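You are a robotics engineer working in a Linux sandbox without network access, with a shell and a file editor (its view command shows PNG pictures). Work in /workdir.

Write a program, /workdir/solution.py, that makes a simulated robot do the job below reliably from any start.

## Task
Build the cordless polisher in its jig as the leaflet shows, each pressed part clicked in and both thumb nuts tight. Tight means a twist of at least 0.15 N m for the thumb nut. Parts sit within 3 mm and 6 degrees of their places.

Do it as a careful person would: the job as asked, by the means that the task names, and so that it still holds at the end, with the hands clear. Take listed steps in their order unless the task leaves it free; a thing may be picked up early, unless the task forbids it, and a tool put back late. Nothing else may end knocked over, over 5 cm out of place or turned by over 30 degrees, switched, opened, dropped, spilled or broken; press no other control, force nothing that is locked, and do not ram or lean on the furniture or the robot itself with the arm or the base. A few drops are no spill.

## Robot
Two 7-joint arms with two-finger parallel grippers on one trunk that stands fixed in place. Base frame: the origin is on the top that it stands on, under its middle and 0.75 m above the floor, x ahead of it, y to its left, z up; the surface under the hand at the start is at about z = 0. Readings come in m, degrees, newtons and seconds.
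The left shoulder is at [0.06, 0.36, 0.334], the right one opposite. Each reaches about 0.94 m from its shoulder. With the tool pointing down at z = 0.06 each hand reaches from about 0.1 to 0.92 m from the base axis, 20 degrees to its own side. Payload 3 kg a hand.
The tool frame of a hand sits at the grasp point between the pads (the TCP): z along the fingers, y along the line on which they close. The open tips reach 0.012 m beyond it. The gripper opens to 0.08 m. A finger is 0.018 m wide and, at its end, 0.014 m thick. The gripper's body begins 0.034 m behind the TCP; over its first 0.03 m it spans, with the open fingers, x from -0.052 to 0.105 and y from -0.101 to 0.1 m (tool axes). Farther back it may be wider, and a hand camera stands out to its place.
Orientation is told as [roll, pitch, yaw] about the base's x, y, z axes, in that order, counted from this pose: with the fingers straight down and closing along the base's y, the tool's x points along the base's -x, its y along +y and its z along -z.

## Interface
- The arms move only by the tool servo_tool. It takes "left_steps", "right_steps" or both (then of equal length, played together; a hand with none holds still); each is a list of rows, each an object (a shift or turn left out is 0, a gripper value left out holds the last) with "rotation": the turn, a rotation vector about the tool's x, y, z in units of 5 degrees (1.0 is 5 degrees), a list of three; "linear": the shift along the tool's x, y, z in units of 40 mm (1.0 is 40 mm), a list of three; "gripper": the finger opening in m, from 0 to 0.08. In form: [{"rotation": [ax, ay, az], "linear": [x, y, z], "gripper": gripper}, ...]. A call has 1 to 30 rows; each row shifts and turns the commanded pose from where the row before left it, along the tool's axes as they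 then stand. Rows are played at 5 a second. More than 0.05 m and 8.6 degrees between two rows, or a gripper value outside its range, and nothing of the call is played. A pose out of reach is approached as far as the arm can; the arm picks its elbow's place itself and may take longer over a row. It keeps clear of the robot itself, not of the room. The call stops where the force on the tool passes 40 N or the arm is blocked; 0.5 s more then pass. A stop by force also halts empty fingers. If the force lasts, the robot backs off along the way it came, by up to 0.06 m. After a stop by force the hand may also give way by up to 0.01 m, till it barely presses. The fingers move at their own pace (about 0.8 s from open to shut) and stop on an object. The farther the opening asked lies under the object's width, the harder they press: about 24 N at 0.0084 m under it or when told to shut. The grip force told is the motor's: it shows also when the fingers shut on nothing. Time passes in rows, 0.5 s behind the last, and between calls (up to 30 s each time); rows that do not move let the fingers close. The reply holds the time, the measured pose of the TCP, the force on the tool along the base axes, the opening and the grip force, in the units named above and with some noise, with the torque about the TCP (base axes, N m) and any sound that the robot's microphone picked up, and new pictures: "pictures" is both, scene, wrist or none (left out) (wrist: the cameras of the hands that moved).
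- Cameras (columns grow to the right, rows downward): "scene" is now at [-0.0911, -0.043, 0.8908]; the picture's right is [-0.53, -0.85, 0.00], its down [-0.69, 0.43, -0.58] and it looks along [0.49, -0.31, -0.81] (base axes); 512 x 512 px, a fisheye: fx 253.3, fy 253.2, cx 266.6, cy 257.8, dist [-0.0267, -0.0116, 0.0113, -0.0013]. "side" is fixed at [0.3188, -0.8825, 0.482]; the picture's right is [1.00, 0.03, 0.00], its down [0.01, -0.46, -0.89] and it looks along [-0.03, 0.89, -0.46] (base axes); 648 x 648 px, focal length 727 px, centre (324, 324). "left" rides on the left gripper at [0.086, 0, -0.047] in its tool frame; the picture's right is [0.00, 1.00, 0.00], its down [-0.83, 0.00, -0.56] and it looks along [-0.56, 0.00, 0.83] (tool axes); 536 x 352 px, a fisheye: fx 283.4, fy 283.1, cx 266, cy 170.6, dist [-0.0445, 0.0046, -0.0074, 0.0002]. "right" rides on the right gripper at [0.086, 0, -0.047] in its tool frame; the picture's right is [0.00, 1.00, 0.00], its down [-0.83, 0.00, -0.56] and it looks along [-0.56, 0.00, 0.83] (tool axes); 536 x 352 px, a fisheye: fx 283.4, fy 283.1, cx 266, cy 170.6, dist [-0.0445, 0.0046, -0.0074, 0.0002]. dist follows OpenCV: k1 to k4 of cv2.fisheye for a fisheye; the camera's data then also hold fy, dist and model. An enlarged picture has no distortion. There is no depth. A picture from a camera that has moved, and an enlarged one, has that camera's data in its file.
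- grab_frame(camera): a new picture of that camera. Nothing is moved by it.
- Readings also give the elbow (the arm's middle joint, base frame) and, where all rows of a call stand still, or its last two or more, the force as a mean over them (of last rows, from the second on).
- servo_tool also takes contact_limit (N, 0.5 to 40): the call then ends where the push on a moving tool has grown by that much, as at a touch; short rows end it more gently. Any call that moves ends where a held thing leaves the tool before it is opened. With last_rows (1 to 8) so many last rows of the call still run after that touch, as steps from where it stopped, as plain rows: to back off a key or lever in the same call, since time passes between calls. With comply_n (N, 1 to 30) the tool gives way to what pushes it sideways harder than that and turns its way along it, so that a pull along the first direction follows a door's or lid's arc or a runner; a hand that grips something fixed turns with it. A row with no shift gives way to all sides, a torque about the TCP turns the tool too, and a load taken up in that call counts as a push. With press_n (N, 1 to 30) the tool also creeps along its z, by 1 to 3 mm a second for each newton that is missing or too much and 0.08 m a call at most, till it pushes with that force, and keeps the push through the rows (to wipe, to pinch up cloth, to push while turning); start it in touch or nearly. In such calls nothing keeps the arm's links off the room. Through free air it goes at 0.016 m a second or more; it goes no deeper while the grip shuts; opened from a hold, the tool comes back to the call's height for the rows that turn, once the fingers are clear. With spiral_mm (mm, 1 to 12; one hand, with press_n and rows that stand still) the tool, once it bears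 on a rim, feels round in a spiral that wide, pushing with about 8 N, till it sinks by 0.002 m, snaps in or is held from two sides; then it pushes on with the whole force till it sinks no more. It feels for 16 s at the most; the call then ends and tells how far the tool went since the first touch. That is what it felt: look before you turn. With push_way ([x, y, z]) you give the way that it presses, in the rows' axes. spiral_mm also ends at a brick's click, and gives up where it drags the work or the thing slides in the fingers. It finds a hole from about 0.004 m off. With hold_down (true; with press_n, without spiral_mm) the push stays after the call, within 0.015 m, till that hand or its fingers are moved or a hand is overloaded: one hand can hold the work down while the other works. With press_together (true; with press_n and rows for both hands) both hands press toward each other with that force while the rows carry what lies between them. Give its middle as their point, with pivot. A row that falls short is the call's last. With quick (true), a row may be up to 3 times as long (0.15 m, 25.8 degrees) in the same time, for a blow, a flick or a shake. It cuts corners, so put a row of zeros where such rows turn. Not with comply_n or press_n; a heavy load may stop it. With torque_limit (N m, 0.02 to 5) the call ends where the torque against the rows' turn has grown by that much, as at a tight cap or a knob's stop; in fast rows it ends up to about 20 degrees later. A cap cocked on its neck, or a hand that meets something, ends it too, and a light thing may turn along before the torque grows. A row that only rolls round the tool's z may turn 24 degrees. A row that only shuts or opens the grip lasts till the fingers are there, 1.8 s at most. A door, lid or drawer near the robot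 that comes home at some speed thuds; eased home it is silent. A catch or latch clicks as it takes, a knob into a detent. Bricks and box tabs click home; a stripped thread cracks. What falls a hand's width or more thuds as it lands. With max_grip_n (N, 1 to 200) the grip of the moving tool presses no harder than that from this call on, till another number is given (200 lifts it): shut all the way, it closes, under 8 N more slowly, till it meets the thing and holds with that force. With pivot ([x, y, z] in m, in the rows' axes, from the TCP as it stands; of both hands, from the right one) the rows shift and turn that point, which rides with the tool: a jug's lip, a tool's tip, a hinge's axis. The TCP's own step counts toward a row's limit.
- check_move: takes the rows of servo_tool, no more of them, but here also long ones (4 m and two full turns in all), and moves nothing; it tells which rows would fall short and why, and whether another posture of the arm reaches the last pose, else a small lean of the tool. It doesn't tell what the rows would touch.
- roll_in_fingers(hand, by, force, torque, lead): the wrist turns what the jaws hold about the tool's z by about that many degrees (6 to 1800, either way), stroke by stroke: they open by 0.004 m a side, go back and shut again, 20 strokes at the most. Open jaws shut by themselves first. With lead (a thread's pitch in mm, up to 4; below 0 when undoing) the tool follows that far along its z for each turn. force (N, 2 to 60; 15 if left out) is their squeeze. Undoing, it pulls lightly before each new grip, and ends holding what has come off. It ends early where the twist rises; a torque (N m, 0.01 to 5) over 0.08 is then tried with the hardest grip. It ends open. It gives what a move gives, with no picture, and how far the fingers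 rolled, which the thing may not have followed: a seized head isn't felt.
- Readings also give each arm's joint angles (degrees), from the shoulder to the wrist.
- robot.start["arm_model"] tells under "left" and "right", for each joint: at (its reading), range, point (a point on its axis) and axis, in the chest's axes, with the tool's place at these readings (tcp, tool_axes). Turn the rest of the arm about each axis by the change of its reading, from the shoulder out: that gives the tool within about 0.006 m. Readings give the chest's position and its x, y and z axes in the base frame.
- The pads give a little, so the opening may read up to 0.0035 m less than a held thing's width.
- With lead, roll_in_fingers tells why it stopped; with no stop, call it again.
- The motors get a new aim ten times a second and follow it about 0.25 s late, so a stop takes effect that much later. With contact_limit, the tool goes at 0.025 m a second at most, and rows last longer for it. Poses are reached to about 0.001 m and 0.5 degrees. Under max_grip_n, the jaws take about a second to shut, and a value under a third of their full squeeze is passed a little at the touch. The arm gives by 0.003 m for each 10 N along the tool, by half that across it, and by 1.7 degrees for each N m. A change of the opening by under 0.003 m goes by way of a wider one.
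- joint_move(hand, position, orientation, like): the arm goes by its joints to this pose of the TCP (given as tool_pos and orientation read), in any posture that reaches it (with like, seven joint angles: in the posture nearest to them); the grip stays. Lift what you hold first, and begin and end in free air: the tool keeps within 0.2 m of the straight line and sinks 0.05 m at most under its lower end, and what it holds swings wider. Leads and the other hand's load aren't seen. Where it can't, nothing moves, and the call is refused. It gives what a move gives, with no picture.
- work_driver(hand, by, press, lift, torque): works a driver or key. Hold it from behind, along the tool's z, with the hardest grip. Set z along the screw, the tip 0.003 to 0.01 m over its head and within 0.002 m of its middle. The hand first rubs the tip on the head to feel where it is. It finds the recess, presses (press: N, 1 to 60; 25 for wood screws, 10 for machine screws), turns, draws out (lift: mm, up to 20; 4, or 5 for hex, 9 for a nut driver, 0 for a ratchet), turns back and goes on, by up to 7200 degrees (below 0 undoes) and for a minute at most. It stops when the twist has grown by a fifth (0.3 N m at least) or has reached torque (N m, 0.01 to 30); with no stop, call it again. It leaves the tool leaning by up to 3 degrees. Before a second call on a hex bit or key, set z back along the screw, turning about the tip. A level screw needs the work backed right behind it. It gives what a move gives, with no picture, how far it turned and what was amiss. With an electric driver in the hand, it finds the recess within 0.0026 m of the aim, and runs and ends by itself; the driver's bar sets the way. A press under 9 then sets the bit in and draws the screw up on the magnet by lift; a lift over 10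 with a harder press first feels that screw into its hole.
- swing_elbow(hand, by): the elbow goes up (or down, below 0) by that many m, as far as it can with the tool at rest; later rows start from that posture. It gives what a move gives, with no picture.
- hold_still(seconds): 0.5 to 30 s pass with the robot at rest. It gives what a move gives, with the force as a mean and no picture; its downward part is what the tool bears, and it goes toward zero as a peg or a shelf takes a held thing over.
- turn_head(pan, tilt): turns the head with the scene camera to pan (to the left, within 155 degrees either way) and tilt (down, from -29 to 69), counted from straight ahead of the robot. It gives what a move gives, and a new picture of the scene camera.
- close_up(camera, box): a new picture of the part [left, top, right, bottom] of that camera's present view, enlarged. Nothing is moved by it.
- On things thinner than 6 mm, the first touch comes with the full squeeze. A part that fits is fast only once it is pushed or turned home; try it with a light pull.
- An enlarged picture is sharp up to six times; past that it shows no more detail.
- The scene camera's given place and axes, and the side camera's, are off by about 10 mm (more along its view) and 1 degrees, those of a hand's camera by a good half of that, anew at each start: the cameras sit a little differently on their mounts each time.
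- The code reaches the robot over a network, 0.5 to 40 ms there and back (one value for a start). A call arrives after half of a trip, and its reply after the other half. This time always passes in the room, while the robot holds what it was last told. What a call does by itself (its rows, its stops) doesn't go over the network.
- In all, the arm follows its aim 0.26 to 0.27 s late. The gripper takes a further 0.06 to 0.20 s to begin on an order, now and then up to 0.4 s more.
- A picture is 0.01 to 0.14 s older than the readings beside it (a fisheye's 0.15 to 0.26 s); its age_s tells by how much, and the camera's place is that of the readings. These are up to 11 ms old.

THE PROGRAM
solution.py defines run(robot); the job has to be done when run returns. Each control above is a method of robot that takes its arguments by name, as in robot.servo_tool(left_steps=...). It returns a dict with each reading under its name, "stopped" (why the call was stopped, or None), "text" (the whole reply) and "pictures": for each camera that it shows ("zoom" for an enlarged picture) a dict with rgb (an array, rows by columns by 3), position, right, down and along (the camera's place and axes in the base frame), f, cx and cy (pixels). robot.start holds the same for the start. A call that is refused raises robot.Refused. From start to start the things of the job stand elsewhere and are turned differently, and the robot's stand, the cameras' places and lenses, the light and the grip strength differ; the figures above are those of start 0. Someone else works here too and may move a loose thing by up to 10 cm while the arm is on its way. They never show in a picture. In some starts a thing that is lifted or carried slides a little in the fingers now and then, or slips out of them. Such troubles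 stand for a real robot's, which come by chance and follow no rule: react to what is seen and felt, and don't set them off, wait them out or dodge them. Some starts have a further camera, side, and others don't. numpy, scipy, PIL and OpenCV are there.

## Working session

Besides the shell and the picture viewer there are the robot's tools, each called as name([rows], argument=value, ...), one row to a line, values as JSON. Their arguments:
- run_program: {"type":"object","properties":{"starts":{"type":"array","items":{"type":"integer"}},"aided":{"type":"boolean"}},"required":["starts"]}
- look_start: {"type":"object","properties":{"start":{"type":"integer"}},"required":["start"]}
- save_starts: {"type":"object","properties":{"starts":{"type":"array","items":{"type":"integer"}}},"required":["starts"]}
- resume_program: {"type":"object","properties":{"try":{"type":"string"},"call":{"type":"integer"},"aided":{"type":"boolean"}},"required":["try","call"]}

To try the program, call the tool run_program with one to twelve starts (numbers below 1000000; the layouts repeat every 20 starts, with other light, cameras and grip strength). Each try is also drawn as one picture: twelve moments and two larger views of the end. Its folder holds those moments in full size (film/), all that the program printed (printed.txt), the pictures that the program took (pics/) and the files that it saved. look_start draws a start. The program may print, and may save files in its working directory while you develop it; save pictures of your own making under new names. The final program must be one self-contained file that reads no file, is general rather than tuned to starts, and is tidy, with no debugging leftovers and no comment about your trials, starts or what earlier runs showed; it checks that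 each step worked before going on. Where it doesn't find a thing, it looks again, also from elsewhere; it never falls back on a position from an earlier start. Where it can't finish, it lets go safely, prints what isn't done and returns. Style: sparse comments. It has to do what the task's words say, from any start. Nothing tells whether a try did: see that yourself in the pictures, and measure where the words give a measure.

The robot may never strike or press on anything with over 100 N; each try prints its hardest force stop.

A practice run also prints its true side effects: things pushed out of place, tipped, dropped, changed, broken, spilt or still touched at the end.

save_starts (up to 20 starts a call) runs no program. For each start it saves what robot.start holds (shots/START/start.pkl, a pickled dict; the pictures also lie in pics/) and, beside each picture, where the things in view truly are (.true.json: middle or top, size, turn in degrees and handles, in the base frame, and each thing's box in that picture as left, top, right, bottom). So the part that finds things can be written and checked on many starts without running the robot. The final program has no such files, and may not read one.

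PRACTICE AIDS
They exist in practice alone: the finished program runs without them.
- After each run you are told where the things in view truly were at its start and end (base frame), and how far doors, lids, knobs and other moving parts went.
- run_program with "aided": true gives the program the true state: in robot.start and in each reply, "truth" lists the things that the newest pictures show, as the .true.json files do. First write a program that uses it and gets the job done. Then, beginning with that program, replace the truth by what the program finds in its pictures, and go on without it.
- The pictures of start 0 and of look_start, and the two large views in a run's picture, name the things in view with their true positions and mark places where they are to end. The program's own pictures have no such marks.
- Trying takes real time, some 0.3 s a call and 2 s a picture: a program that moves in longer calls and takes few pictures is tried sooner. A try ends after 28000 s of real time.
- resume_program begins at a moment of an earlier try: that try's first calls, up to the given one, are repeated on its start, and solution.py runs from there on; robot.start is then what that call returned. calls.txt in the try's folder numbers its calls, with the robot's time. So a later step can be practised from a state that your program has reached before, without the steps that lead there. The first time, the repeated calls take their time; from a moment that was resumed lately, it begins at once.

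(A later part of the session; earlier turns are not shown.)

run_program(starts=[0,1,2,3,4,5,6,7,8,9,10,11], aided=true)

```text
start 0: the program ran to its end; ended at 189 s after 221 calls; force stops 0; side effects: none; picture: runs/044_start0/film.png
truly, at the start (base frame, m): ball bearing middle [0.307, 0.155, 0.012], turned -90.0 degrees; spindle bush middle [0.227, 0.215, 0.012], turned -90.0 degrees; motor middle [0.227, 0.285, 0.017], turned -90.0 degrees; battery pack middle [0.302, 0.355, 0.016], turned -90.0 degrees; top shell middle [0.316, -0.327, 0.018], turned -90.0 degrees; balance ring middle [0.227, 0.355, 0.012], turned -90.0 degrees; geared spindle middle [0.232, 0.155, 0.035], turned -90.0 degrees; speed control middle [0.307, 0.215, 0.028], turned -90.0 degrees; switch middle [0.307, 0.27, 0.028], turned -90.0 degrees; thumb nut middle [0.227, -0.21, 0.012], turned -90.0 degrees; thumb nut middle [0.227, -0.265, 0.012], turned -90.0 degrees; speed wheel middle [0.209, 0.06, 0.012], turned -90.0 degrees; power button middle [0.209, -0.12, 0.012], turned -90.0 degrees; backing plate middle [0.23, -0.345, 0.02], turned -90.0 degrees; polishing pad middle [0.23, -0.43, 0.017], turned -90.0 degrees; white helmet right vent slider middle [0.702, -0.182, 0.246], slid to -0.0 (shut 0.0, open 0.009)
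truly, at the end (base frame, m): ball bearing middle [0.273, 0.08, 0.016], turned 45.0 degrees; spindle bush middle [0.227, 0.215, 0.012], turned -90.0 degrees; motor middle [0.227, 0.285, 0.017], turned -90.0 degrees; battery pack middle [0.302, 0.355, 0.016], turned -90.0 degrees; top shell middle [0.316, -0.327, 0.018], turned -90.0 degrees; balance ring middle [0.227, 0.355, 0.012], turned -90.0 degrees; geared spindle middle [0.273, 0.08, 0.039], turned -121.0 degrees; speed control middle [0.307, 0.215, 0.028], turned -90.0 degrees; switch middle [0.272, -0.057, 0.032], turned -90.0 degrees; thumb nut middle [0.227, -0.21, 0.012], turned -90.0 degrees; thumb nut middle [0.227, -0.265, 0.012], turned -90.0 degrees; speed wheel middle [0.209, 0.06, 0.012], turned -90.0 degrees; power button middle [0.272, -0.057, 0.051], turned -14.0 degrees; backing plate middle [0.272, 0.08, 0.07], turned -45.0 degrees; polishing pad middle [0.272, 0.08, 0.089], turned -31.0 degrees; polisher housing middle [0.272, -0.03, 0.03], turned -90.0 degrees
truly, parts that move: white helmet right vent slider slides from 0 (shut) to 9 (open) mm: -0 at the start, -0 to -0 on the way, -0 at the end

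start 1: the program ran to its end; ended at 203 s after 229 calls; force stops 0; side effects: none; picture: runs/044_start1/film.png
truly, at the start (base frame, m): ball bearing middle [0.307, 0.155, 0.012], turned -90.0 degrees; spindle bush middle [0.227, 0.215, 0.012], turned -90.0 degrees; motor middle [0.227, 0.285, 0.017], turned -90.0 degrees; battery pack middle [0.302, 0.355, 0.016], turned -90.0 degrees; top shell middle [0.316, -0.327, 0.018], turned -90.0 degrees; balance ring middle [0.227, 0.355, 0.012], turned -90.0 degrees; geared spindle middle [0.232, 0.155, 0.035], turned -90.0 degrees; speed control middle [0.307, 0.215, 0.028], turned -90.0 degrees; switch middle [0.307, 0.27, 0.028], turned -90.0 degrees; thumb nut middle [0.227, -0.21, 0.012], turned -90.0 degrees; thumb nut middle [0.227, -0.265, 0.012], turned -90.0 degrees; speed wheel middle [0.209, 0.06, 0.012], turned -90.0 degrees; power button middle [0.209, -0.12, 0.012], turned -90.0 degrees; backing plate middle [0.23, -0.345, 0.02], turned -90.0 degrees; polishing pad middle [0.23, -0.43, 0.017], turned -90.0 degrees; white helmet right vent slider middle [0.702, -0.182, 0.246], slid to -0.0 (shut 0.0, open 0.009)
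truly, at the end (base frame, m): ball bearing middle [0.272, 0.08, 0.016], turned 44.0 degrees; spindle bush middle [0.227, 0.215, 0.012], turned -90.0 degrees; motor middle [0.227, 0.285, 0.017], turned -90.0 degrees; battery pack middle [0.302, 0.355, 0.016], turned -90.0 degrees; top shell middle [0.316, -0.327, 0.018], turned -90.0 degrees; balance ring middle [0.227, 0.355, 0.012], turned -90.0 degrees; geared spindle middle [0.272, 0.08, 0.039], turned -120.0 degrees; speed control middle [0.307, 0.215, 0.028], turned -90.0 degrees; switch middle [0.272, -0.057, 0.032], turned -90.0 degrees; thumb nut middle [0.227, -0.21, 0.012], turned -90.0 degrees; thumb nut middle [0.227, -0.265, 0.012], turned -90.0 degrees; speed wheel middle [0.209, 0.06, 0.012], turned -90.0 degrees; power button middle [0.272, -0.057, 0.051], turned -13.0 degrees; backing plate middle [0.272, 0.08, 0.07], turned -45.0 degrees; polishing pad middle [0.272, 0.08, 0.088], turned -31.0 degrees; polisher housing middle [0.272, -0.03, 0.03], turned -90.0 degrees
truly, parts that move: white helmet right vent slider slides from 0 (shut) to 9 (open) mm: -0 at the start, -0 to -0 on the way, -0 at the end

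start 2: the program ran to its end; ended at 202 s after 237 calls; force stops 0; side effects: none; picture: runs/044_start2/film.png
truly, at the start (base frame, m): ball bearing middle [0.307, 0.155, 0.012], turned -90.0 degrees; spindle bush middle [0.227, 0.215, 0.012], turned -90.0 degrees; motor middle [0.227, 0.285, 0.017], turned -90.0 degrees; battery pack middle [0.302, 0.355, 0.016], turned -90.0 degrees; top shell middle [0.316, -0.327, 0.018], turned -90.0 degrees; balance ring middle [0.227, 0.355, 0.012], turned -90.0 degrees; geared spindle middle [0.232, 0.155, 0.035], turned -90.0 degrees; speed control middle [0.307, 0.215, 0.028], turned -90.0 degrees; switch middle [0.307, 0.27, 0.028], turned -90.0 degrees; thumb nut middle [0.227, -0.21, 0.012], turned -90.0 degrees; thumb nut middle [0.227, -0.265, 0.012], turned -90.0 degrees; speed wheel middle [0.209, 0.06, 0.012], turned -90.0 degrees; power button middle [0.209, -0.12, 0.012], turned -90.0 degrees; backing plate middle [0.23, -0.345, 0.02], turned -90.0 degrees; polishing pad middle [0.23, -0.43, 0.017], turned -90.0 degrees; white helmet right vent slider middle [0.702, -0.182, 0.246], slid to -0.0 (shut 0.0, open 0.009)
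truly, at the end (base frame, m): ball bearing middle [0.272, 0.08, 0.016], turned 43.0 degrees; spindle bush middle [0.227, 0.215, 0.012], turned -90.0 degrees; motor middle [0.227, 0.285, 0.017], turned -90.0 degrees; battery pack middle [0.302, 0.355, 0.016], turned -90.0 degrees; top shell middle [0.316, -0.327, 0.018], turned -90.0 degrees; balance ring middle [0.227, 0.355, 0.012], turned -90.0 degrees; geared spindle middle [0.272, 0.08, 0.039], turned -120.0 degrees; speed control middle [0.307, 0.215, 0.028], turned -90.0 degrees; switch middle [0.273, -0.057, 0.032], turned -90.0 degrees; thumb nut middle [0.227, -0.21, 0.012], turned -90.0 degrees; thumb nut middle [0.227, -0.265, 0.012], turned -90.0 degrees; speed wheel middle [0.209, 0.06, 0.012], turned -90.0 degrees; power button middle [0.273, -0.057, 0.051], turned -14.0 degrees; backing plate middle [0.272, 0.08, 0.07], turned -45.0 degrees; polishing pad middle [0.272, 0.08, 0.089], turned -30.0 degrees; polisher housing middle [0.273, -0.03, 0.03], turned -90.0 degrees
truly, parts that move: white helmet right vent slider slides from 0 (shut) to 9 (open) mm: -0 at the start, -0 to -0 on the way, -0 at the end

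start 3: the program ran to its end; ended at 228 s after 266 calls; force stops 0; side effects: none; picture: runs/044_start3/film.png
truly, at the start (base frame, m): ball bearing middle [0.307, 0.155, 0.012], turned -90.0 degrees; spindle bush middle [0.227, 0.215, 0.012], turned -90.0 degrees; motor middle [0.227, 0.285, 0.017], turned -90.0 degrees; battery pack middle [0.302, 0.355, 0.016], turned -90.0 degrees; top shell middle [0.316, -0.327, 0.018], turned -90.0 degrees; balance ring middle [0.227, 0.355, 0.012], turned -90.0 degrees; geared spindle middle [0.232, 0.155, 0.035], turned -90.0 degrees; speed control middle [0.307, 0.215, 0.028], turned -90.0 degrees; switch middle [0.307, 0.27, 0.028], turned -90.0 degrees; thumb nut middle [0.227, -0.21, 0.012], turned -90.0 degrees; thumb nut middle [0.227, -0.265, 0.012], turned -90.0 degrees; speed wheel middle [0.209, 0.06, 0.012], turned -90.0 degrees; power button middle [0.209, -0.12, 0.012], turned -90.0 degrees; backing plate middle [0.23, -0.345, 0.02], turned -90.0 degrees; polishing pad middle [0.23, -0.43, 0.017], turned -90.0 degrees; white helmet right vent slider middle [0.702, -0.182, 0.246], slid to -0.0 (shut 0.0, open 0.009)
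truly, at the end (base frame, m): ball bearing middle [0.273, 0.079, 0.016], turned 42.0 degrees; spindle bush middle [0.227, 0.215, 0.012], turned -90.0 degrees; motor middle [0.227, 0.285, 0.017], turned -90.0 degrees; battery pack middle [0.302, 0.355, 0.016], turned -90.0 degrees; top shell middle [0.316, -0.327, 0.018], turned -90.0 degrees; balance ring middle [0.227, 0.355, 0.012], turned -90.0 degrees; geared spindle middle [0.273, 0.08, 0.039], turned -120.0 degrees; speed control middle [0.307, 0.215, 0.028], turned -90.0 degrees; switch middle [0.272, -0.057, 0.032], turned -90.0 degrees; thumb nut middle [0.227, -0.21, 0.012], turned -90.0 degrees; thumb nut middle [0.227, -0.265, 0.012], turned -90.0 degrees; speed wheel middle [0.209, 0.06, 0.012], turned -90.0 degrees; power button middle [0.272, -0.057, 0.051], turned -68.0 degrees; backing plate middle [0.273, 0.08, 0.07], turned -45.0 degrees; polishing pad middle [0.273, 0.08, 0.088], turned -32.0 degrees; polisher housing middle [0.272, -0.03, 0.03], turned -90.0 degrees
truly, parts that move: white helmet right vent slider slides from 0 (shut) to 9 (open) mm: -0 at the start, -0 to -0 on the way, -0 at the end

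start 4: the program crashed; ended at 19 s after 16 calls; force stops 0; side effects: none; picture: runs/044_start4/film.png
truly, at the start (base frame, m): ball bearing middle [0.307, 0.155, 0.012], turned -90.0 degrees; spindle bush middle [0.227, 0.215, 0.012], turned -90.0 degrees; motor middle [0.227, 0.285, 0.017], turned -90.0 degrees; battery pack middle [0.302, 0.355, 0.016], turned -90.0 degrees; top shell middle [0.316, -0.327, 0.018], turned -90.0 degrees; balance ring middle [0.227, 0.355, 0.012], turned -90.0 degrees; geared spindle middle [0.232, 0.155, 0.035], turned -90.0 degrees; speed control middle [0.307, 0.215, 0.028], turned -90.0 degrees; switch middle [0.307, 0.27, 0.028], turned -90.0 degrees; thumb nut middle [0.227, -0.21, 0.012], turned -90.0 degrees; thumb nut middle [0.227, -0.265, 0.012], turned -90.0 degrees; speed wheel middle [0.209, 0.06, 0.012], turned -90.0 degrees; power button middle [0.209, -0.12, 0.012], turned -90.0 degrees; backing plate middle [0.23, -0.345, 0.02], turned -90.0 degrees; polishing pad middle [0.23, -0.43, 0.017], turned -90.0 degrees; white helmet right vent slider middle [0.702, -0.182, 0.246], slid to -0.0 (shut 0.0, open 0.009)
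truly, at the end (base frame, m): ball bearing middle [0.274, 0.146, 0.012], turned -75.0 degrees; spindle bush middle [0.227, 0.215, 0.012], turned -90.0 degrees; motor middle [0.227, 0.285, 0.017], turned -90.0 degrees; battery pack middle [0.302, 0.355, 0.016], turned -90.0 degrees; top shell middle [0.316, -0.327, 0.018], turned -90.0 degrees; balance ring middle [0.227, 0.355, 0.012], turned -90.0 degrees; geared spindle middle [0.232, 0.155, 0.035], turned -90.0 degrees; speed control middle [0.307, 0.215, 0.028], turned -90.0 degrees; switch middle [0.307, 0.27, 0.028], turned -90.0 degrees; thumb nut middle [0.227, -0.21, 0.012], turned -90.0 degrees; thumb nut middle [0.227, -0.265, 0.012], turned -90.0 degrees; speed wheel middle [0.209, 0.06, 0.012], turned -90.0 degrees; power button middle [0.209, -0.12, 0.012], turned -90.0 degrees; backing plate middle [0.23, -0.345, 0.02], turned -90.0 degrees; polishing pad middle [0.23, -0.43, 0.017], turned -90.0 degrees; polisher housing middle [0.272, -0.03, 0.03], turned -90.0 degrees
truly, parts that move: white helmet right vent slider slides from 0 (shut) to 9 (open) mm: -0 at the start, -0 to -0 on the way, -0 at the end
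Traceback (most recent call last):
  File "solution.py", line 2060, in run
    do(job, 0); do(job, 1); do(job, 4)
    ~~^^^^^^^^
  File "solution.py", line 2029, in do
    log('==', STEPS[i].name, DEV.count); job.build(STEPS[i]); job.secure()
                                         ~~~~~~~~~^^^^^^^^^^
  File "solution.py", line 1811, in build
    self.insert(step, seat)
    ~~~~~~~~~~~^^^^^^^^^^^^
  File "solution.py", line 1690, in insert
    self.enter(step, seat, trust)
    ~~~~~~~~~~^^^^^^^^^^^^^^^^^^^
  File "solution.py", line 1652, in enter
    self.carry(step, self.holding_at(step, seat, step.entry + 13))
    ~~~~~~~~~~^^^^^^^^^^^^^^^^^^^^^^^^^^^^^^^^^^^^^^^^^^^^^^^^^^^^
  File "solution.py", line 1122, in carry
    arm.move(*way[1:], step=24, rest=1)
    ~~~~~~~~^^^^^^^^^^^^^^^^^^^^^^^^^^^
  File "solution.py", line 826, in move
    self.play(rows + [{}] * rest)
    ~~~~~~~~~^^^^^^^^^^^^^^^^^^^^
  File "solution.py", line 810, in play
    raise Trouble(stopped)
<run_path>.Trouble: stopped in row 10 (right hand): the held thing left the tool; the commanded pose is now the measured one

start 5: the program ran to its end; ended at 204 s after 237 calls; force stops 0; side effects: none; picture: runs/044_start5/film.png
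truly, at the start (base frame, m): ball bearing middle [0.307, 0.155, 0.012], turned -90.0 degrees; spindle bush middle [0.227, 0.215, 0.012], turned -90.0 degrees; motor middle [0.227, 0.285, 0.017], turned -90.0 degrees; battery pack middle [0.302, 0.355, 0.016], turned -90.0 degrees; top shell middle [0.316, -0.327, 0.018], turned -90.0 degrees; balance ring middle [0.227, 0.355, 0.012], turned -90.0 degrees; geared spindle middle [0.232, 0.155, 0.035], turned -90.0 degrees; speed control middle [0.307, 0.215, 0.028], turned -90.0 degrees; switch middle [0.307, 0.27, 0.028], turned -90.0 degrees; thumb nut middle [0.227, -0.21, 0.012], turned -90.0 degrees; thumb nut middle [0.227, -0.265, 0.012], turned -90.0 degrees; speed wheel middle [0.209, 0.06, 0.012], turned -90.0 degrees; power button middle [0.209, -0.12, 0.012], turned -90.0 degrees; backing plate middle [0.23, -0.345, 0.02], turned -90.0 degrees; polishing pad middle [0.23, -0.43, 0.017], turned -90.0 degrees; red helmet right vent slider middle [0.643, 0.419, 0.207], slid to -0.0 (shut 0.0, open 0.009)
truly, at the end (base frame, m): ball bearing middle [0.272, 0.079, 0.016], turned 46.0 degrees; spindle bush middle [0.227, 0.215, 0.012], turned -90.0 degrees; motor middle [0.227, 0.285, 0.017], turned -90.0 degrees; battery pack middle [0.302, 0.355, 0.016], turned -90.0 degrees; top shell middle [0.316, -0.327, 0.018], turned -90.0 degrees; balance ring middle [0.227, 0.355, 0.012], turned -90.0 degrees; geared spindle middle [0.272, 0.08, 0.039], turned -120.0 degrees; speed control middle [0.307, 0.215, 0.028], turned -90.0 degrees; switch middle [0.272, -0.057, 0.032], turned -90.0 degrees; thumb nut middle [0.227, -0.21, 0.012], turned -90.0 degrees; thumb nut middle [0.227, -0.265, 0.012], turned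 -90.0 degrees; speed wheel middle [0.209, 0.06, 0.012], turned -90.0 degrees; power button middle [0.272, -0.057, 0.051], turned -6.0 degrees; backing plate middle [0.272, 0.08, 0.07], turned -45.0 degrees; polishing pad middle [0.272, 0.08, 0.088], turned -32.0 degrees; polisher housing middle [0.272, -0.03, 0.03], turned -90.0 degrees
truly, parts that move: red helmet right vent slider slides from 0 (shut) to 9 (open) mm: -0 at the start, -0 to -0 on the way, -0 at the end; white helmet right vent slider slides from 0 (shut) to 9 (open) mm: -0 at the start, -0 to -0 on the way, -0 at the end

start 6: the program ran to its end; ended at 218 s after 248 calls; force stops 0; side effects: none; picture: runs/044_start6/film.png
truly, at the start (base frame, m): ball bearing middle [0.307, 0.155, 0.012], turned -90.0 degrees; spindle bush middle [0.227, 0.215, 0.012], turned -90.0 degrees; motor middle [0.227, 0.285, 0.017], turned -90.0 degrees; battery pack middle [0.302, 0.355, 0.016], turned -90.0 degrees; top shell middle [0.316, -0.327, 0.018], turned -90.0 degrees; balance ring middle [0.227, 0.355, 0.012], turned -90.0 degrees; geared spindle middle [0.232, 0.155, 0.035], turned -90.0 degrees; speed control middle [0.307, 0.215, 0.028], turned -90.0 degrees; switch middle [0.307, 0.27, 0.028], turned -90.0 degrees; thumb nut middle [0.227, -0.21, 0.012], turned -90.0 degrees; thumb nut middle [0.227, -0.265, 0.012], turned -90.0 degrees; speed wheel middle [0.209, 0.06, 0.012], turned -90.0 degrees; power button middle [0.209, -0.12, 0.012], turned -90.0 degrees; backing plate middle [0.23, -0.345, 0.02], turned -90.0 degrees; polishing pad middle [0.23, -0.43, 0.017], turned -90.0 degrees; white helmet right vent slider middle [0.702, -0.182, 0.246], slid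 to -0.0 (shut 0.0, open 0.009)
truly, at the end (base frame, m): ball bearing middle [0.273, 0.079, 0.016], turned 46.0 degrees; spindle bush middle [0.227, 0.215, 0.012], turned -90.0 degrees; motor middle [0.227, 0.285, 0.017], turned -90.0 degrees; battery pack middle [0.302, 0.355, 0.016], turned -90.0 degrees; top shell middle [0.316, -0.327, 0.018], turned -90.0 degrees; balance ring middle [0.227, 0.355, 0.012], turned -90.0 degrees; geared spindle middle [0.273, 0.079, 0.039], turned -121.0 degrees; speed control middle [0.307, 0.215, 0.028], turned -90.0 degrees; switch middle [0.273, -0.058, 0.032], turned -90.0 degrees; thumb nut middle [0.227, -0.21, 0.012], turned -90.0 degrees; thumb nut middle [0.227, -0.265, 0.012], turned -90.0 degrees; speed wheel middle [0.209, 0.06, 0.012], turned -90.0 degrees; power button middle [0.273, -0.058, 0.051], turned -14.0 degrees; backing plate middle [0.273, 0.079, 0.07], turned -47.0 degrees; polishing pad middle [0.273, 0.079, 0.088], turned -31.0 degrees; polisher housing middle [0.273, -0.031, 0.03], turned -90.0 degrees
truly, parts that move: white helmet right vent slider slides from 0 (shut) to 9 (open) mm: -0 at the start, -0 to -0 on the way, -0 at the end

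start 7: the program ran to its end; ended at 212 s after 250 calls; force stops 0; side effects: none; picture: runs/044_start7/film.png
truly, at the start (base frame, m): ball bearing middle [0.307, 0.155, 0.012], turned -90.0 degrees; spindle bush middle [0.227, 0.215, 0.012], turned -90.0 degrees; motor middle [0.227, 0.285, 0.017], turned -90.0 degrees; battery pack middle [0.302, 0.355, 0.016], turned -90.0 degrees; top shell middle [0.316, -0.327, 0.018], turned -90.0 degrees; balance ring middle [0.227, 0.355, 0.012], turned -90.0 degrees; geared spindle middle [0.232, 0.155, 0.035], turned -90.0 degrees; speed control middle [0.307, 0.215, 0.028], turned -90.0 degrees; switch middle [0.307, 0.27, 0.028], turned -90.0 degrees; thumb nut middle [0.227, -0.21, 0.012], turned -90.0 degrees; thumb nut middle [0.227, -0.265, 0.012], turned -90.0 degrees; speed wheel middle [0.209, 0.06, 0.012], turned -90.0 degrees; power button middle [0.209, -0.12, 0.012], turned -90.0 degrees; backing plate middle [0.23, -0.345, 0.02], turned -90.0 degrees; polishing pad middle [0.23, -0.43, 0.017], turned -90.0 degrees; white helmet right vent slider middle [0.702, -0.182, 0.246], slid to -0.0 (shut 0.0, open 0.009)
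truly, at the end (base frame, m): ball bearing middle [0.272, 0.08, 0.016], turned 46.0 degrees; spindle bush middle [0.227, 0.215, 0.012], turned -90.0 degrees; motor middle [0.227, 0.285, 0.017], turned -90.0 degrees; battery pack middle [0.302, 0.355, 0.016], turned -90.0 degrees; top shell middle [0.316, -0.327, 0.018], turned -90.0 degrees; balance ring middle [0.227, 0.355, 0.012], turned -90.0 degrees; geared spindle middle [0.272, 0.08, 0.039], turned -120.0 degrees; speed control middle [0.307, 0.215, 0.028], turned -90.0 degrees; switch middle [0.272, -0.057, 0.032], turned -90.0 degrees; thumb nut middle [0.227, -0.21, 0.012], turned -90.0 degrees; thumb nut middle [0.227, -0.265, 0.012], turned -90.0 degrees; speed wheel middle [0.209, 0.06, 0.012], turned -90.0 degrees; power button middle [0.272, -0.057, 0.051], turned -7.0 degrees; backing plate middle [0.272, 0.08, 0.07], turned -45.0 degrees; polishing pad middle [0.272, 0.08, 0.088], turned -32.0 degrees; polisher housing middle [0.272, -0.03, 0.03], turned -90.0 degrees
truly, parts that move: white helmet right vent slider slides from 0 (shut) to 9 (open) mm: -0 at the start, -0 to -0 on the way, -0 at the end

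start 8: the program ran to its end; ended at 213 s after 246 calls; force stops 0; side effects: none; picture: runs/044_start8/film.png
truly, at the start (base frame, m): ball bearing middle [0.307, 0.155, 0.012], turned -90.0 degrees; spindle bush middle [0.227, 0.215, 0.012], turned -90.0 degrees; motor middle [0.227, 0.285, 0.017], turned -90.0 degrees; battery pack middle [0.302, 0.355, 0.016], turned -90.0 degrees; top shell middle [0.316, -0.327, 0.018], turned -90.0 degrees; balance ring middle [0.227, 0.355, 0.012], turned -90.0 degrees; geared spindle middle [0.232, 0.155, 0.035], turned -90.0 degrees; speed control middle [0.307, 0.215, 0.028], turned -90.0 degrees; switch middle [0.307, 0.27, 0.028], turned -90.0 degrees; thumb nut middle [0.227, -0.21, 0.012], turned -90.0 degrees; thumb nut middle [0.227, -0.265, 0.012], turned -90.0 degrees; speed wheel middle [0.209, 0.06, 0.012], turned -90.0 degrees; power button middle [0.209, -0.12, 0.012], turned -90.0 degrees; backing plate middle [0.23, -0.345, 0.02], turned -90.0 degrees; polishing pad middle [0.23, -0.43, 0.017], turned -90.0 degrees; white helmet right vent slider middle [0.702, -0.182, 0.246], slid to -0.0 (shut 0.0, open 0.009)
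truly, at the end (base frame, m): ball bearing middle [0.272, 0.08, 0.016], turned 46.0 degrees; spindle bush middle [0.227, 0.215, 0.012], turned -90.0 degrees; motor middle [0.227, 0.285, 0.017], turned -90.0 degrees; battery pack middle [0.302, 0.355, 0.016], turned -90.0 degrees; top shell middle [0.316, -0.327, 0.018], turned -90.0 degrees; balance ring middle [0.227, 0.355, 0.012], turned -90.0 degrees; geared spindle middle [0.272, 0.08, 0.039], turned -120.0 degrees; speed control middle [0.307, 0.215, 0.028], turned -90.0 degrees; switch middle [0.272, -0.057, 0.032], turned -90.0 degrees; thumb nut middle [0.227, -0.21, 0.012], turned -90.0 degrees; thumb nut middle [0.227, -0.265, 0.012], turned -90.0 degrees; speed wheel middle [0.209, 0.06, 0.012], turned -90.0 degrees; power button middle [0.272, -0.057, 0.051], turned -16.0 degrees; backing plate middle [0.272, 0.08, 0.07], turned -45.0 degrees; polishing pad middle [0.272, 0.08, 0.088], turned -20.0 degrees; polisher housing middle [0.272, -0.03, 0.03], turned -90.0 degrees
truly, parts that move: white helmet right vent slider slides from 0 (shut) to 9 (open) mm: -0 at the start, -0 to -0 on the way, -0 at the end

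start 9: the program ran to its end; ended at 225 s after 261 calls; force stops 0; side effects: none; picture: runs/044_start9/film.png
truly, at the start (base frame, m): ball bearing middle [0.307, 0.155, 0.012], turned -90.0 degrees; spindle bush middle [0.227, 0.215, 0.012], turned -90.0 degrees; motor middle [0.227, 0.285, 0.017], turned -90.0 degrees; battery pack middle [0.302, 0.355, 0.016], turned -90.0 degrees; top shell middle [0.316, -0.327, 0.018], turned -90.0 degrees; balance ring middle [0.227, 0.355, 0.012], turned -90.0 degrees; geared spindle middle [0.232, 0.155, 0.035], turned -90.0 degrees; speed control middle [0.307, 0.215, 0.028], turned -90.0 degrees; switch middle [0.307, 0.27, 0.028], turned -90.0 degrees; thumb nut middle [0.227, -0.21, 0.012], turned -90.0 degrees; thumb nut middle [0.227, -0.265, 0.012], turned -90.0 degrees; speed wheel middle [0.209, 0.06, 0.012], turned -90.0 degrees; power button middle [0.209, -0.12, 0.012], turned -90.0 degrees; backing plate middle [0.23, -0.345, 0.02], turned -90.0 degrees; polishing pad middle [0.23, -0.43, 0.017], turned -90.0 degrees; white helmet right vent slider middle [0.702, -0.182, 0.246], slid to -0.0 (shut 0.0, open 0.009)
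truly, at the end (base frame, m): ball bearing middle [0.272, 0.08, 0.016], turned 47.0 degrees; spindle bush middle [0.227, 0.215, 0.012], turned -90.0 degrees; motor middle [0.227, 0.285, 0.017], turned -90.0 degrees; battery pack middle [0.302, 0.355, 0.016], turned -90.0 degrees; top shell middle [0.316, -0.327, 0.018], turned -90.0 degrees; balance ring middle [0.227, 0.355, 0.012], turned -90.0 degrees; geared spindle middle [0.272, 0.08, 0.039], turned -120.0 degrees; speed control middle [0.307, 0.215, 0.028], turned -90.0 degrees; switch middle [0.272, -0.057, 0.032], turned -90.0 degrees; thumb nut middle [0.227, -0.21, 0.012], turned -90.0 degrees; thumb nut middle [0.227, -0.265, 0.012], turned -90.0 degrees; speed wheel middle [0.209, 0.06, 0.012], turned -90.0 degrees; power button middle [0.272, -0.057, 0.051], turned -19.0 degrees; backing plate middle [0.264, 0.032, 0.026], turned 33.0 degrees; polishing pad middle [0.273, 0.078, 0.073], turned -30.0 degrees; polisher housing middle [0.272, -0.03, 0.03], turned -90.0 degrees
truly, parts that move: white helmet right vent slider slides from 0 (shut) to 9 (open) mm: -0 at the start, -0 to -0 on the way, -0 at the end

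start 10: the program ran to its end; ended at 222 s after 261 calls; force stops 0; side effects: none; picture: runs/044_start10/film.png
truly, at the start (base frame, m): ball bearing middle [0.307, 0.155, 0.012], turned -90.0 degrees; spindle bush middle [0.227, 0.215, 0.012], turned -90.0 degrees; motor middle [0.227, 0.285, 0.017], turned -90.0 degrees; battery pack middle [0.302, 0.355, 0.016], turned -90.0 degrees; top shell middle [0.316, -0.327, 0.018], turned -90.0 degrees; balance ring middle [0.227, 0.355, 0.012], turned -90.0 degrees; geared spindle middle [0.232, 0.155, 0.035], turned -90.0 degrees; speed control middle [0.307, 0.215, 0.028], turned -90.0 degrees; switch middle [0.307, 0.27, 0.028], turned -90.0 degrees; thumb nut middle [0.227, -0.21, 0.012], turned -90.0 degrees; thumb nut middle [0.227, -0.265, 0.012], turned -90.0 degrees; speed wheel middle [0.209, 0.06, 0.012], turned -90.0 degrees; power button middle [0.209, -0.12, 0.012], turned -90.0 degrees; backing plate middle [0.23, -0.345, 0.02], turned -90.0 degrees; polishing pad middle [0.23, -0.43, 0.017], turned -90.0 degrees; red helmet right vent slider middle [0.643, 0.419, 0.207], slid to -0.0 (shut 0.0, open 0.009)
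truly, at the end (base frame, m): ball bearing middle [0.272, 0.079, 0.016], turned 44.0 degrees; spindle bush middle [0.227, 0.215, 0.012], turned -90.0 degrees; motor middle [0.227, 0.285, 0.017], turned -90.0 degrees; battery pack middle [0.302, 0.355, 0.016], turned -90.0 degrees; top shell middle [0.316, -0.327, 0.018], turned -90.0 degrees; balance ring middle [0.227, 0.355, 0.012], turned -90.0 degrees; geared spindle middle [0.272, 0.079, 0.039], turned -120.0 degrees; speed control middle [0.307, 0.215, 0.028], turned -90.0 degrees; switch middle [0.272, -0.058, 0.032], turned -90.0 degrees; thumb nut middle [0.227, -0.21, 0.012], turned -90.0 degrees; thumb nut middle [0.227, -0.265, 0.012], turned -90.0 degrees; speed wheel middle [0.209, 0.06, 0.012], turned -90.0 degrees; power button middle [0.287, -0.002, 0.016], turned -38.0 degrees; backing plate middle [0.272, 0.079, 0.07], turned -45.0 degrees; polishing pad middle [0.272, 0.079, 0.089], turned -30.0 degrees; polisher housing middle [0.272, -0.031, 0.03], turned -90.0 degrees
truly, parts that move: red helmet right vent slider slides from 0 (shut) to 9 (open) mm: -0 at the start, -0 to -0 on the way, -0 at the end; white helmet right vent slider slides from 0 (shut) to 9 (open) mm: -0 at the start, -0 to -0 on the way, -0 at the end

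start 11: the program ran to its end; ended at 237 s after 276 calls; force stops 0; side effects: none; picture: runs/044_start11/film.png
truly, at the start (base frame, m): ball bearing middle [0.307, 0.155, 0.012], turned -90.0 degrees; spindle bush middle [0.227, 0.215, 0.012], turned -90.0 degrees; motor middle [0.227, 0.285, 0.017], turned -90.0 degrees; battery pack middle [0.302, 0.355, 0.016], turned -90.0 degrees; top shell middle [0.316, -0.327, 0.018], turned -90.0 degrees; balance ring middle [0.227, 0.355, 0.012], turned -90.0 degrees; geared spindle middle [0.232, 0.155, 0.035], turned -90.0 degrees; speed control middle [0.307, 0.215, 0.028], turned -90.0 degrees; switch middle [0.307, 0.27, 0.028], turned -90.0 degrees; thumb nut middle [0.227, -0.21, 0.012], turned -90.0 degrees; thumb nut middle [0.227, -0.265, 0.012], turned -90.0 degrees; speed wheel middle [0.209, 0.06, 0.012], turned -90.0 degrees; power button middle [0.209, -0.12, 0.012], turned -90.0 degrees; backing plate middle [0.23, -0.345, 0.02], turned -90.0 degrees; polishing pad middle [0.23, -0.43, 0.017], turned -90.0 degrees; red helmet right vent slider middle [0.643, 0.419, 0.207], slid to -0.0 (shut 0.0, open 0.009)
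truly, at the end (base frame, m): ball bearing middle [0.271, 0.08, 0.016], turned 47.0 degrees; spindle bush middle [0.227, 0.215, 0.012], turned -90.0 degrees; motor middle [0.227, 0.285, 0.017], turned -90.0 degrees; battery pack middle [0.302, 0.355, 0.016], turned -90.0 degrees; top shell middle [0.316, -0.327, 0.018], turned -90.0 degrees; balance ring middle [0.227, 0.355, 0.012], turned -90.0 degrees; geared spindle middle [0.272, 0.08, 0.039], turned -120.0 degrees; speed control middle [0.307, 0.215, 0.028], turned -90.0 degrees; switch middle [0.271, -0.057, 0.032], turned -90.0 degrees; thumb nut middle [0.227, -0.21, 0.012], turned -90.0 degrees; thumb nut middle [0.227, -0.265, 0.012], turned -90.0 degrees; speed wheel middle [0.209, 0.06, 0.012], turned -90.0 degrees; power button middle [0.347, -0.098, 0.012], turned 139.0 degrees; backing plate middle [0.272, 0.08, 0.07], turned -44.0 degrees; polishing pad middle [0.272, 0.08, 0.089], turned -31.0 degrees; polisher housing middle [0.272, -0.03, 0.03], turned -90.0 degrees
truly, parts that move: red helmet right vent slider slides from 0 (shut) to 9 (open) mm: -0 at the start, -0 to -0 on the way, -0 at the end; white helmet visor turns from 0 (shut) to 75 (open) degrees: -0 at the start, -0 to -0 on the way, -0 at the end; white helmet right vent slider slides from 0 (shut) to 9 (open) mm: -0 at the start, -0 to -0 on the way, -0 at the end
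```

```bash
cd /workdir; for i in $(seq 0 11); do echo == $i; grep -E "ENTRY|RECLICK|OPEN|TAP" runs/044_start$i/log.txt | cut -c6-150 | awk '/^TAP/{print; next}{printf "%s | ", $0}'; tail -1 runs/044_start$i/printed.txt | cut -c1-150; done
```

```text
== 0
ENTRY -1.8 False [] | OPEN [] {' button': [272.0, -57.0, 52.0, 0]} | TAP button 0 2.0/-0.3 2.0/0.3 2.0/0.4 0.7/0.9['snap'] up []
ENTRY -1.8 False [] | OPEN [] {'g plate': [272.0, 80.0, 71.0, 0]} | TAP plate 6 2.4/0.1 1.9/0.8 2.0/0.9 0.9/0.1['snap'] up []
ENTRY 0.5 False [] | OPEN [] {'ing pad': [273.0, 80.0, 90.0, 0]} | TAP pad 0 2.1/-0.3 2.1/0.4 2.1/0.2 0.9/0.3['snap'] up []
== 1
ENTRY -0.9 False [] | OPEN [] {' button': [272.0, -57.0, 52.0, 0]} | TAP button 0 2.7/-0.1 1.6/0.4 1.8/0.5 0.6/-0.7['snap'] up []
ENTRY -1.8 False [] | OPEN [] {'g plate': [272.0, 80.0, 71.0, 0]} | TAP plate 10 1.5/2.4 0.9/2.0 0.9/1.4 0.4/5.4['pop', 'snap'] up []
ENTRY 0.4 False [] | OPEN [] {'ing pad': [272.0, 80.0, 90.0, 0]} | TAP pad 8 1.9/0.0 1.9/0.4 1.5/1.1 0.8/1.7['snap'] up []
== 2
ENTRY -2.3 False [] | OPEN [] {' button': [272.0, -57.0, 52.0, 0]} | TAP button 0 1.7/1.2 1.7/0.9 1.7/0.5 0.5/-0.3['snap'] up []
ENTRY -0.8 True ['pop'] | RECLICK ['snap'] | ENTRY -1.9 False [] | OPEN [] {'g plate': [273.0, 80.0, 71.0, 0]} | TAP plate 14 2.5/-0.8 2.5/0.6 2.0/0.0 0.8/-0.9['snap'] up []
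ENTRY 1.6 False [] | OPEN [] {'ing pad': [273.0, 81.0, 90.0, 0]} | TAP pad 16 1.8/0.5 0.8/1.3 0.9/0.5 0.6/4.2['snap'] up []
== 3
ENTRY -3.5 False ['pop'] | RECLICK ['snap'] | ENTRY -1.9 False [] | OPEN [] {' button': [272.0, -58.0, 52.0, 0]} | TAP button 0 1.9/0.8 1.9/0.8 1.9/0.1 0.5/1.3['snap'] up []
ENTRY -1.9 False [] | OPEN [] {'g plate': [273.0, 79.0, 71.0, 0]} | TAP plate 18 1.7/1.3 0.8/2.2 0.9/2.0 0.7/0.7['snap'] up []
ENTRY 0.2 False [] | OPEN [] {'ing pad': [273.0, 80.0, 90.0, 0]} | TAP pad 0 2.9/0.5 1.7/0.6 1.9/0.5 1.0/-0.6['pop', 'snap'] up []
== 4
<run_path>.Trouble: stopped in row 10 (right hand): the held thing left the tool; the commanded pose is now the measured one
== 5
ENTRY -2.3 False [] | OPEN [] {' button': [272.0, -57.0, 52.0, 0]} | TAP button 0 1.8/-0.8 1.8/-0.2 1.8/0.6 1.0/-0.6['snap'] up []
ENTRY -0.7 False [] | OPEN [] {'g plate': [272.0, 80.0, 71.0, 0]} | TAP plate 10 1.5/1.4 1.5/1.0 0.9/2.5 0.6/2.1['snap'] up []
ENTRY 0.3 False [] | OPEN [] {'ing pad': [271.0, 80.0, 90.0, 0]} | TAP pad 16 0.9/0.7 0.9/1.1 0.9/0.6 0.6/2.0['pop', 'snap'] up []
== 6
ENTRY -2.4 False [] | OPEN [] {' button': [272.0, -58.0, 52.0, 0]} | TAP button 4 1.4/2.3 1.4/2.0 1.4/1.3 0.2/1.3['pop', 'snap'] up []
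ENTRY -1.4 False [] | OPEN [] {'g plate': [273.0, 79.0, 71.0, 0]} | TAP plate 14 1.6/0.8 1.6/-0.1 1.8/0.7 0.8/0.5['snap'] up []
ENTRY -0.9 False ['pop'] | OPEN [] {'ing pad': [273.0, 79.0, 90.0, 0]} | TAP pad 0 1.6/0.0 1.5/0.6 1.5/1.9 0.6/0.8['snap'] up []
== 7
ENTRY -2.2 False [] | OPEN [] {' button': [272.0, -57.0, 52.0, 0]} | TAP button 4 1.6/-0.2 1.1/1.7 1.0/1.3 0.6/0.6['snap'] up []
ENTRY -1.3 False ['pop'] | RECLICK ['snap'] | ENTRY -0.9 False [] | OPEN [] {'g plate': [272.0, 80.0, 71.0, 0]} | TAP plate 18 0.9/1.9 0.9/1.2 0.9/1.6 0.4/1.8['pop', 'snap'] up []
ENTRY 0.1 False [] | OPEN [] {'ing pad': [272.0, 80.0, 90.0, 0]} | TAP pad 8 1.3/0.8 1.3/1.4 1.3/1.8 0.6/3.0['snap'] up []
== 8
ENTRY -1.1 False [] | OPEN [] {' button': [272.0, -57.0, 52.0, 0]} | TAP button 4 1.7/1.1 1.0/1.4 1.0/2.4 0.6/1.7['snap'] up []
ENTRY -1.5 False [] | OPEN [] {'g plate': [272.0, 80.0, 71.0, 0]} | TAP plate 6 2.6/0.0 1.9/0.7 1.9/0.8 0.7/-0.1['snap'] up []
ENTRY 0.7 False [] | OPEN [] {'ing pad': [272.0, 80.0, 90.0, 0]} | TAP pad 16 2.1/0.7 1.1/0.5 1.2/1.3 0.4/1.4['pop', 'snap'] up []
== 9
ENTRY -2.4 False [] | OPEN [] {' button': [272.0, -57.0, 52.0, 0]} | TAP button 4 3.0/0.6 2.0/0.3 2.1/0.2 0.9/0.6['snap'] up []
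ENTRY -0.2 True [] | OPEN [] {'g plate': [264.0, 32.0, 26.0, 177]} | TAP plate 10 -2.7/0.8 -2.7/-0.7 -2.7/0.5 -3.7/-0.4 up []
ENTRY 0.6 False [] | OPEN [] {'ing pad': [273.0, 78.0, 73.0, 15]} | TAP pad 0 -1.0/-1.4 -2.2/-0.2 -2.1/0.6 -2.1/1.1 up []
== 10
ENTRY -1.4 False [] | OPEN [] {' button': [287.0, -2.0, 16.0, 180]} | TAP button 4 -1.4/0.1 -1.4/-0.3 -2.5/-0.1 -2.5/-0.7 up []
ENTRY -1.9 False ['pop'] | RECLICK ['snap'] | ENTRY -1.8 False ['pop'] | RECLICK ['snap'] | ENTRY -1.3 False [] | OPEN [] {'g plate': [272.0, 79.0, 71.0, 0]} | TAP plate 14 1.5/1.4 1.5/0.6 1.5/1.3 0.6/0.0['snap'] up []
ENTRY -0.3 False [] | OPEN [] {'ing pad': [272.0, 79.0, 90.0, 0]} | TAP pad 8 1.7/2.0 1.7/0.8 1.7/1.2 0.9/0.4['snap'] up []
== 11
ENTRY -0.7 False [] | OPEN [] {' button': [347.0, -98.0, 12.0, 180]} | TAP button 4 -1.0/-0.2 -2.6/0.4 -2.7/0.5 -2.7/-0.1 up []
ENTRY -1.0 True [] | OPEN [] {'g plate': [271.0, 81.0, 71.0, 0]} | TAP plate 18 1.7/1.1 1.0/1.0 1.2/1.0 0.5/5.1['snap'] up []
ENTRY 0.7 False [] | OPEN [] {'ing pad': [272.0, 80.0, 90.0, 0]} | TAP pad 16 2.0/0.9 1.9/0.3 1.9/-0.5 0.8/1.2['snap'] up []
```

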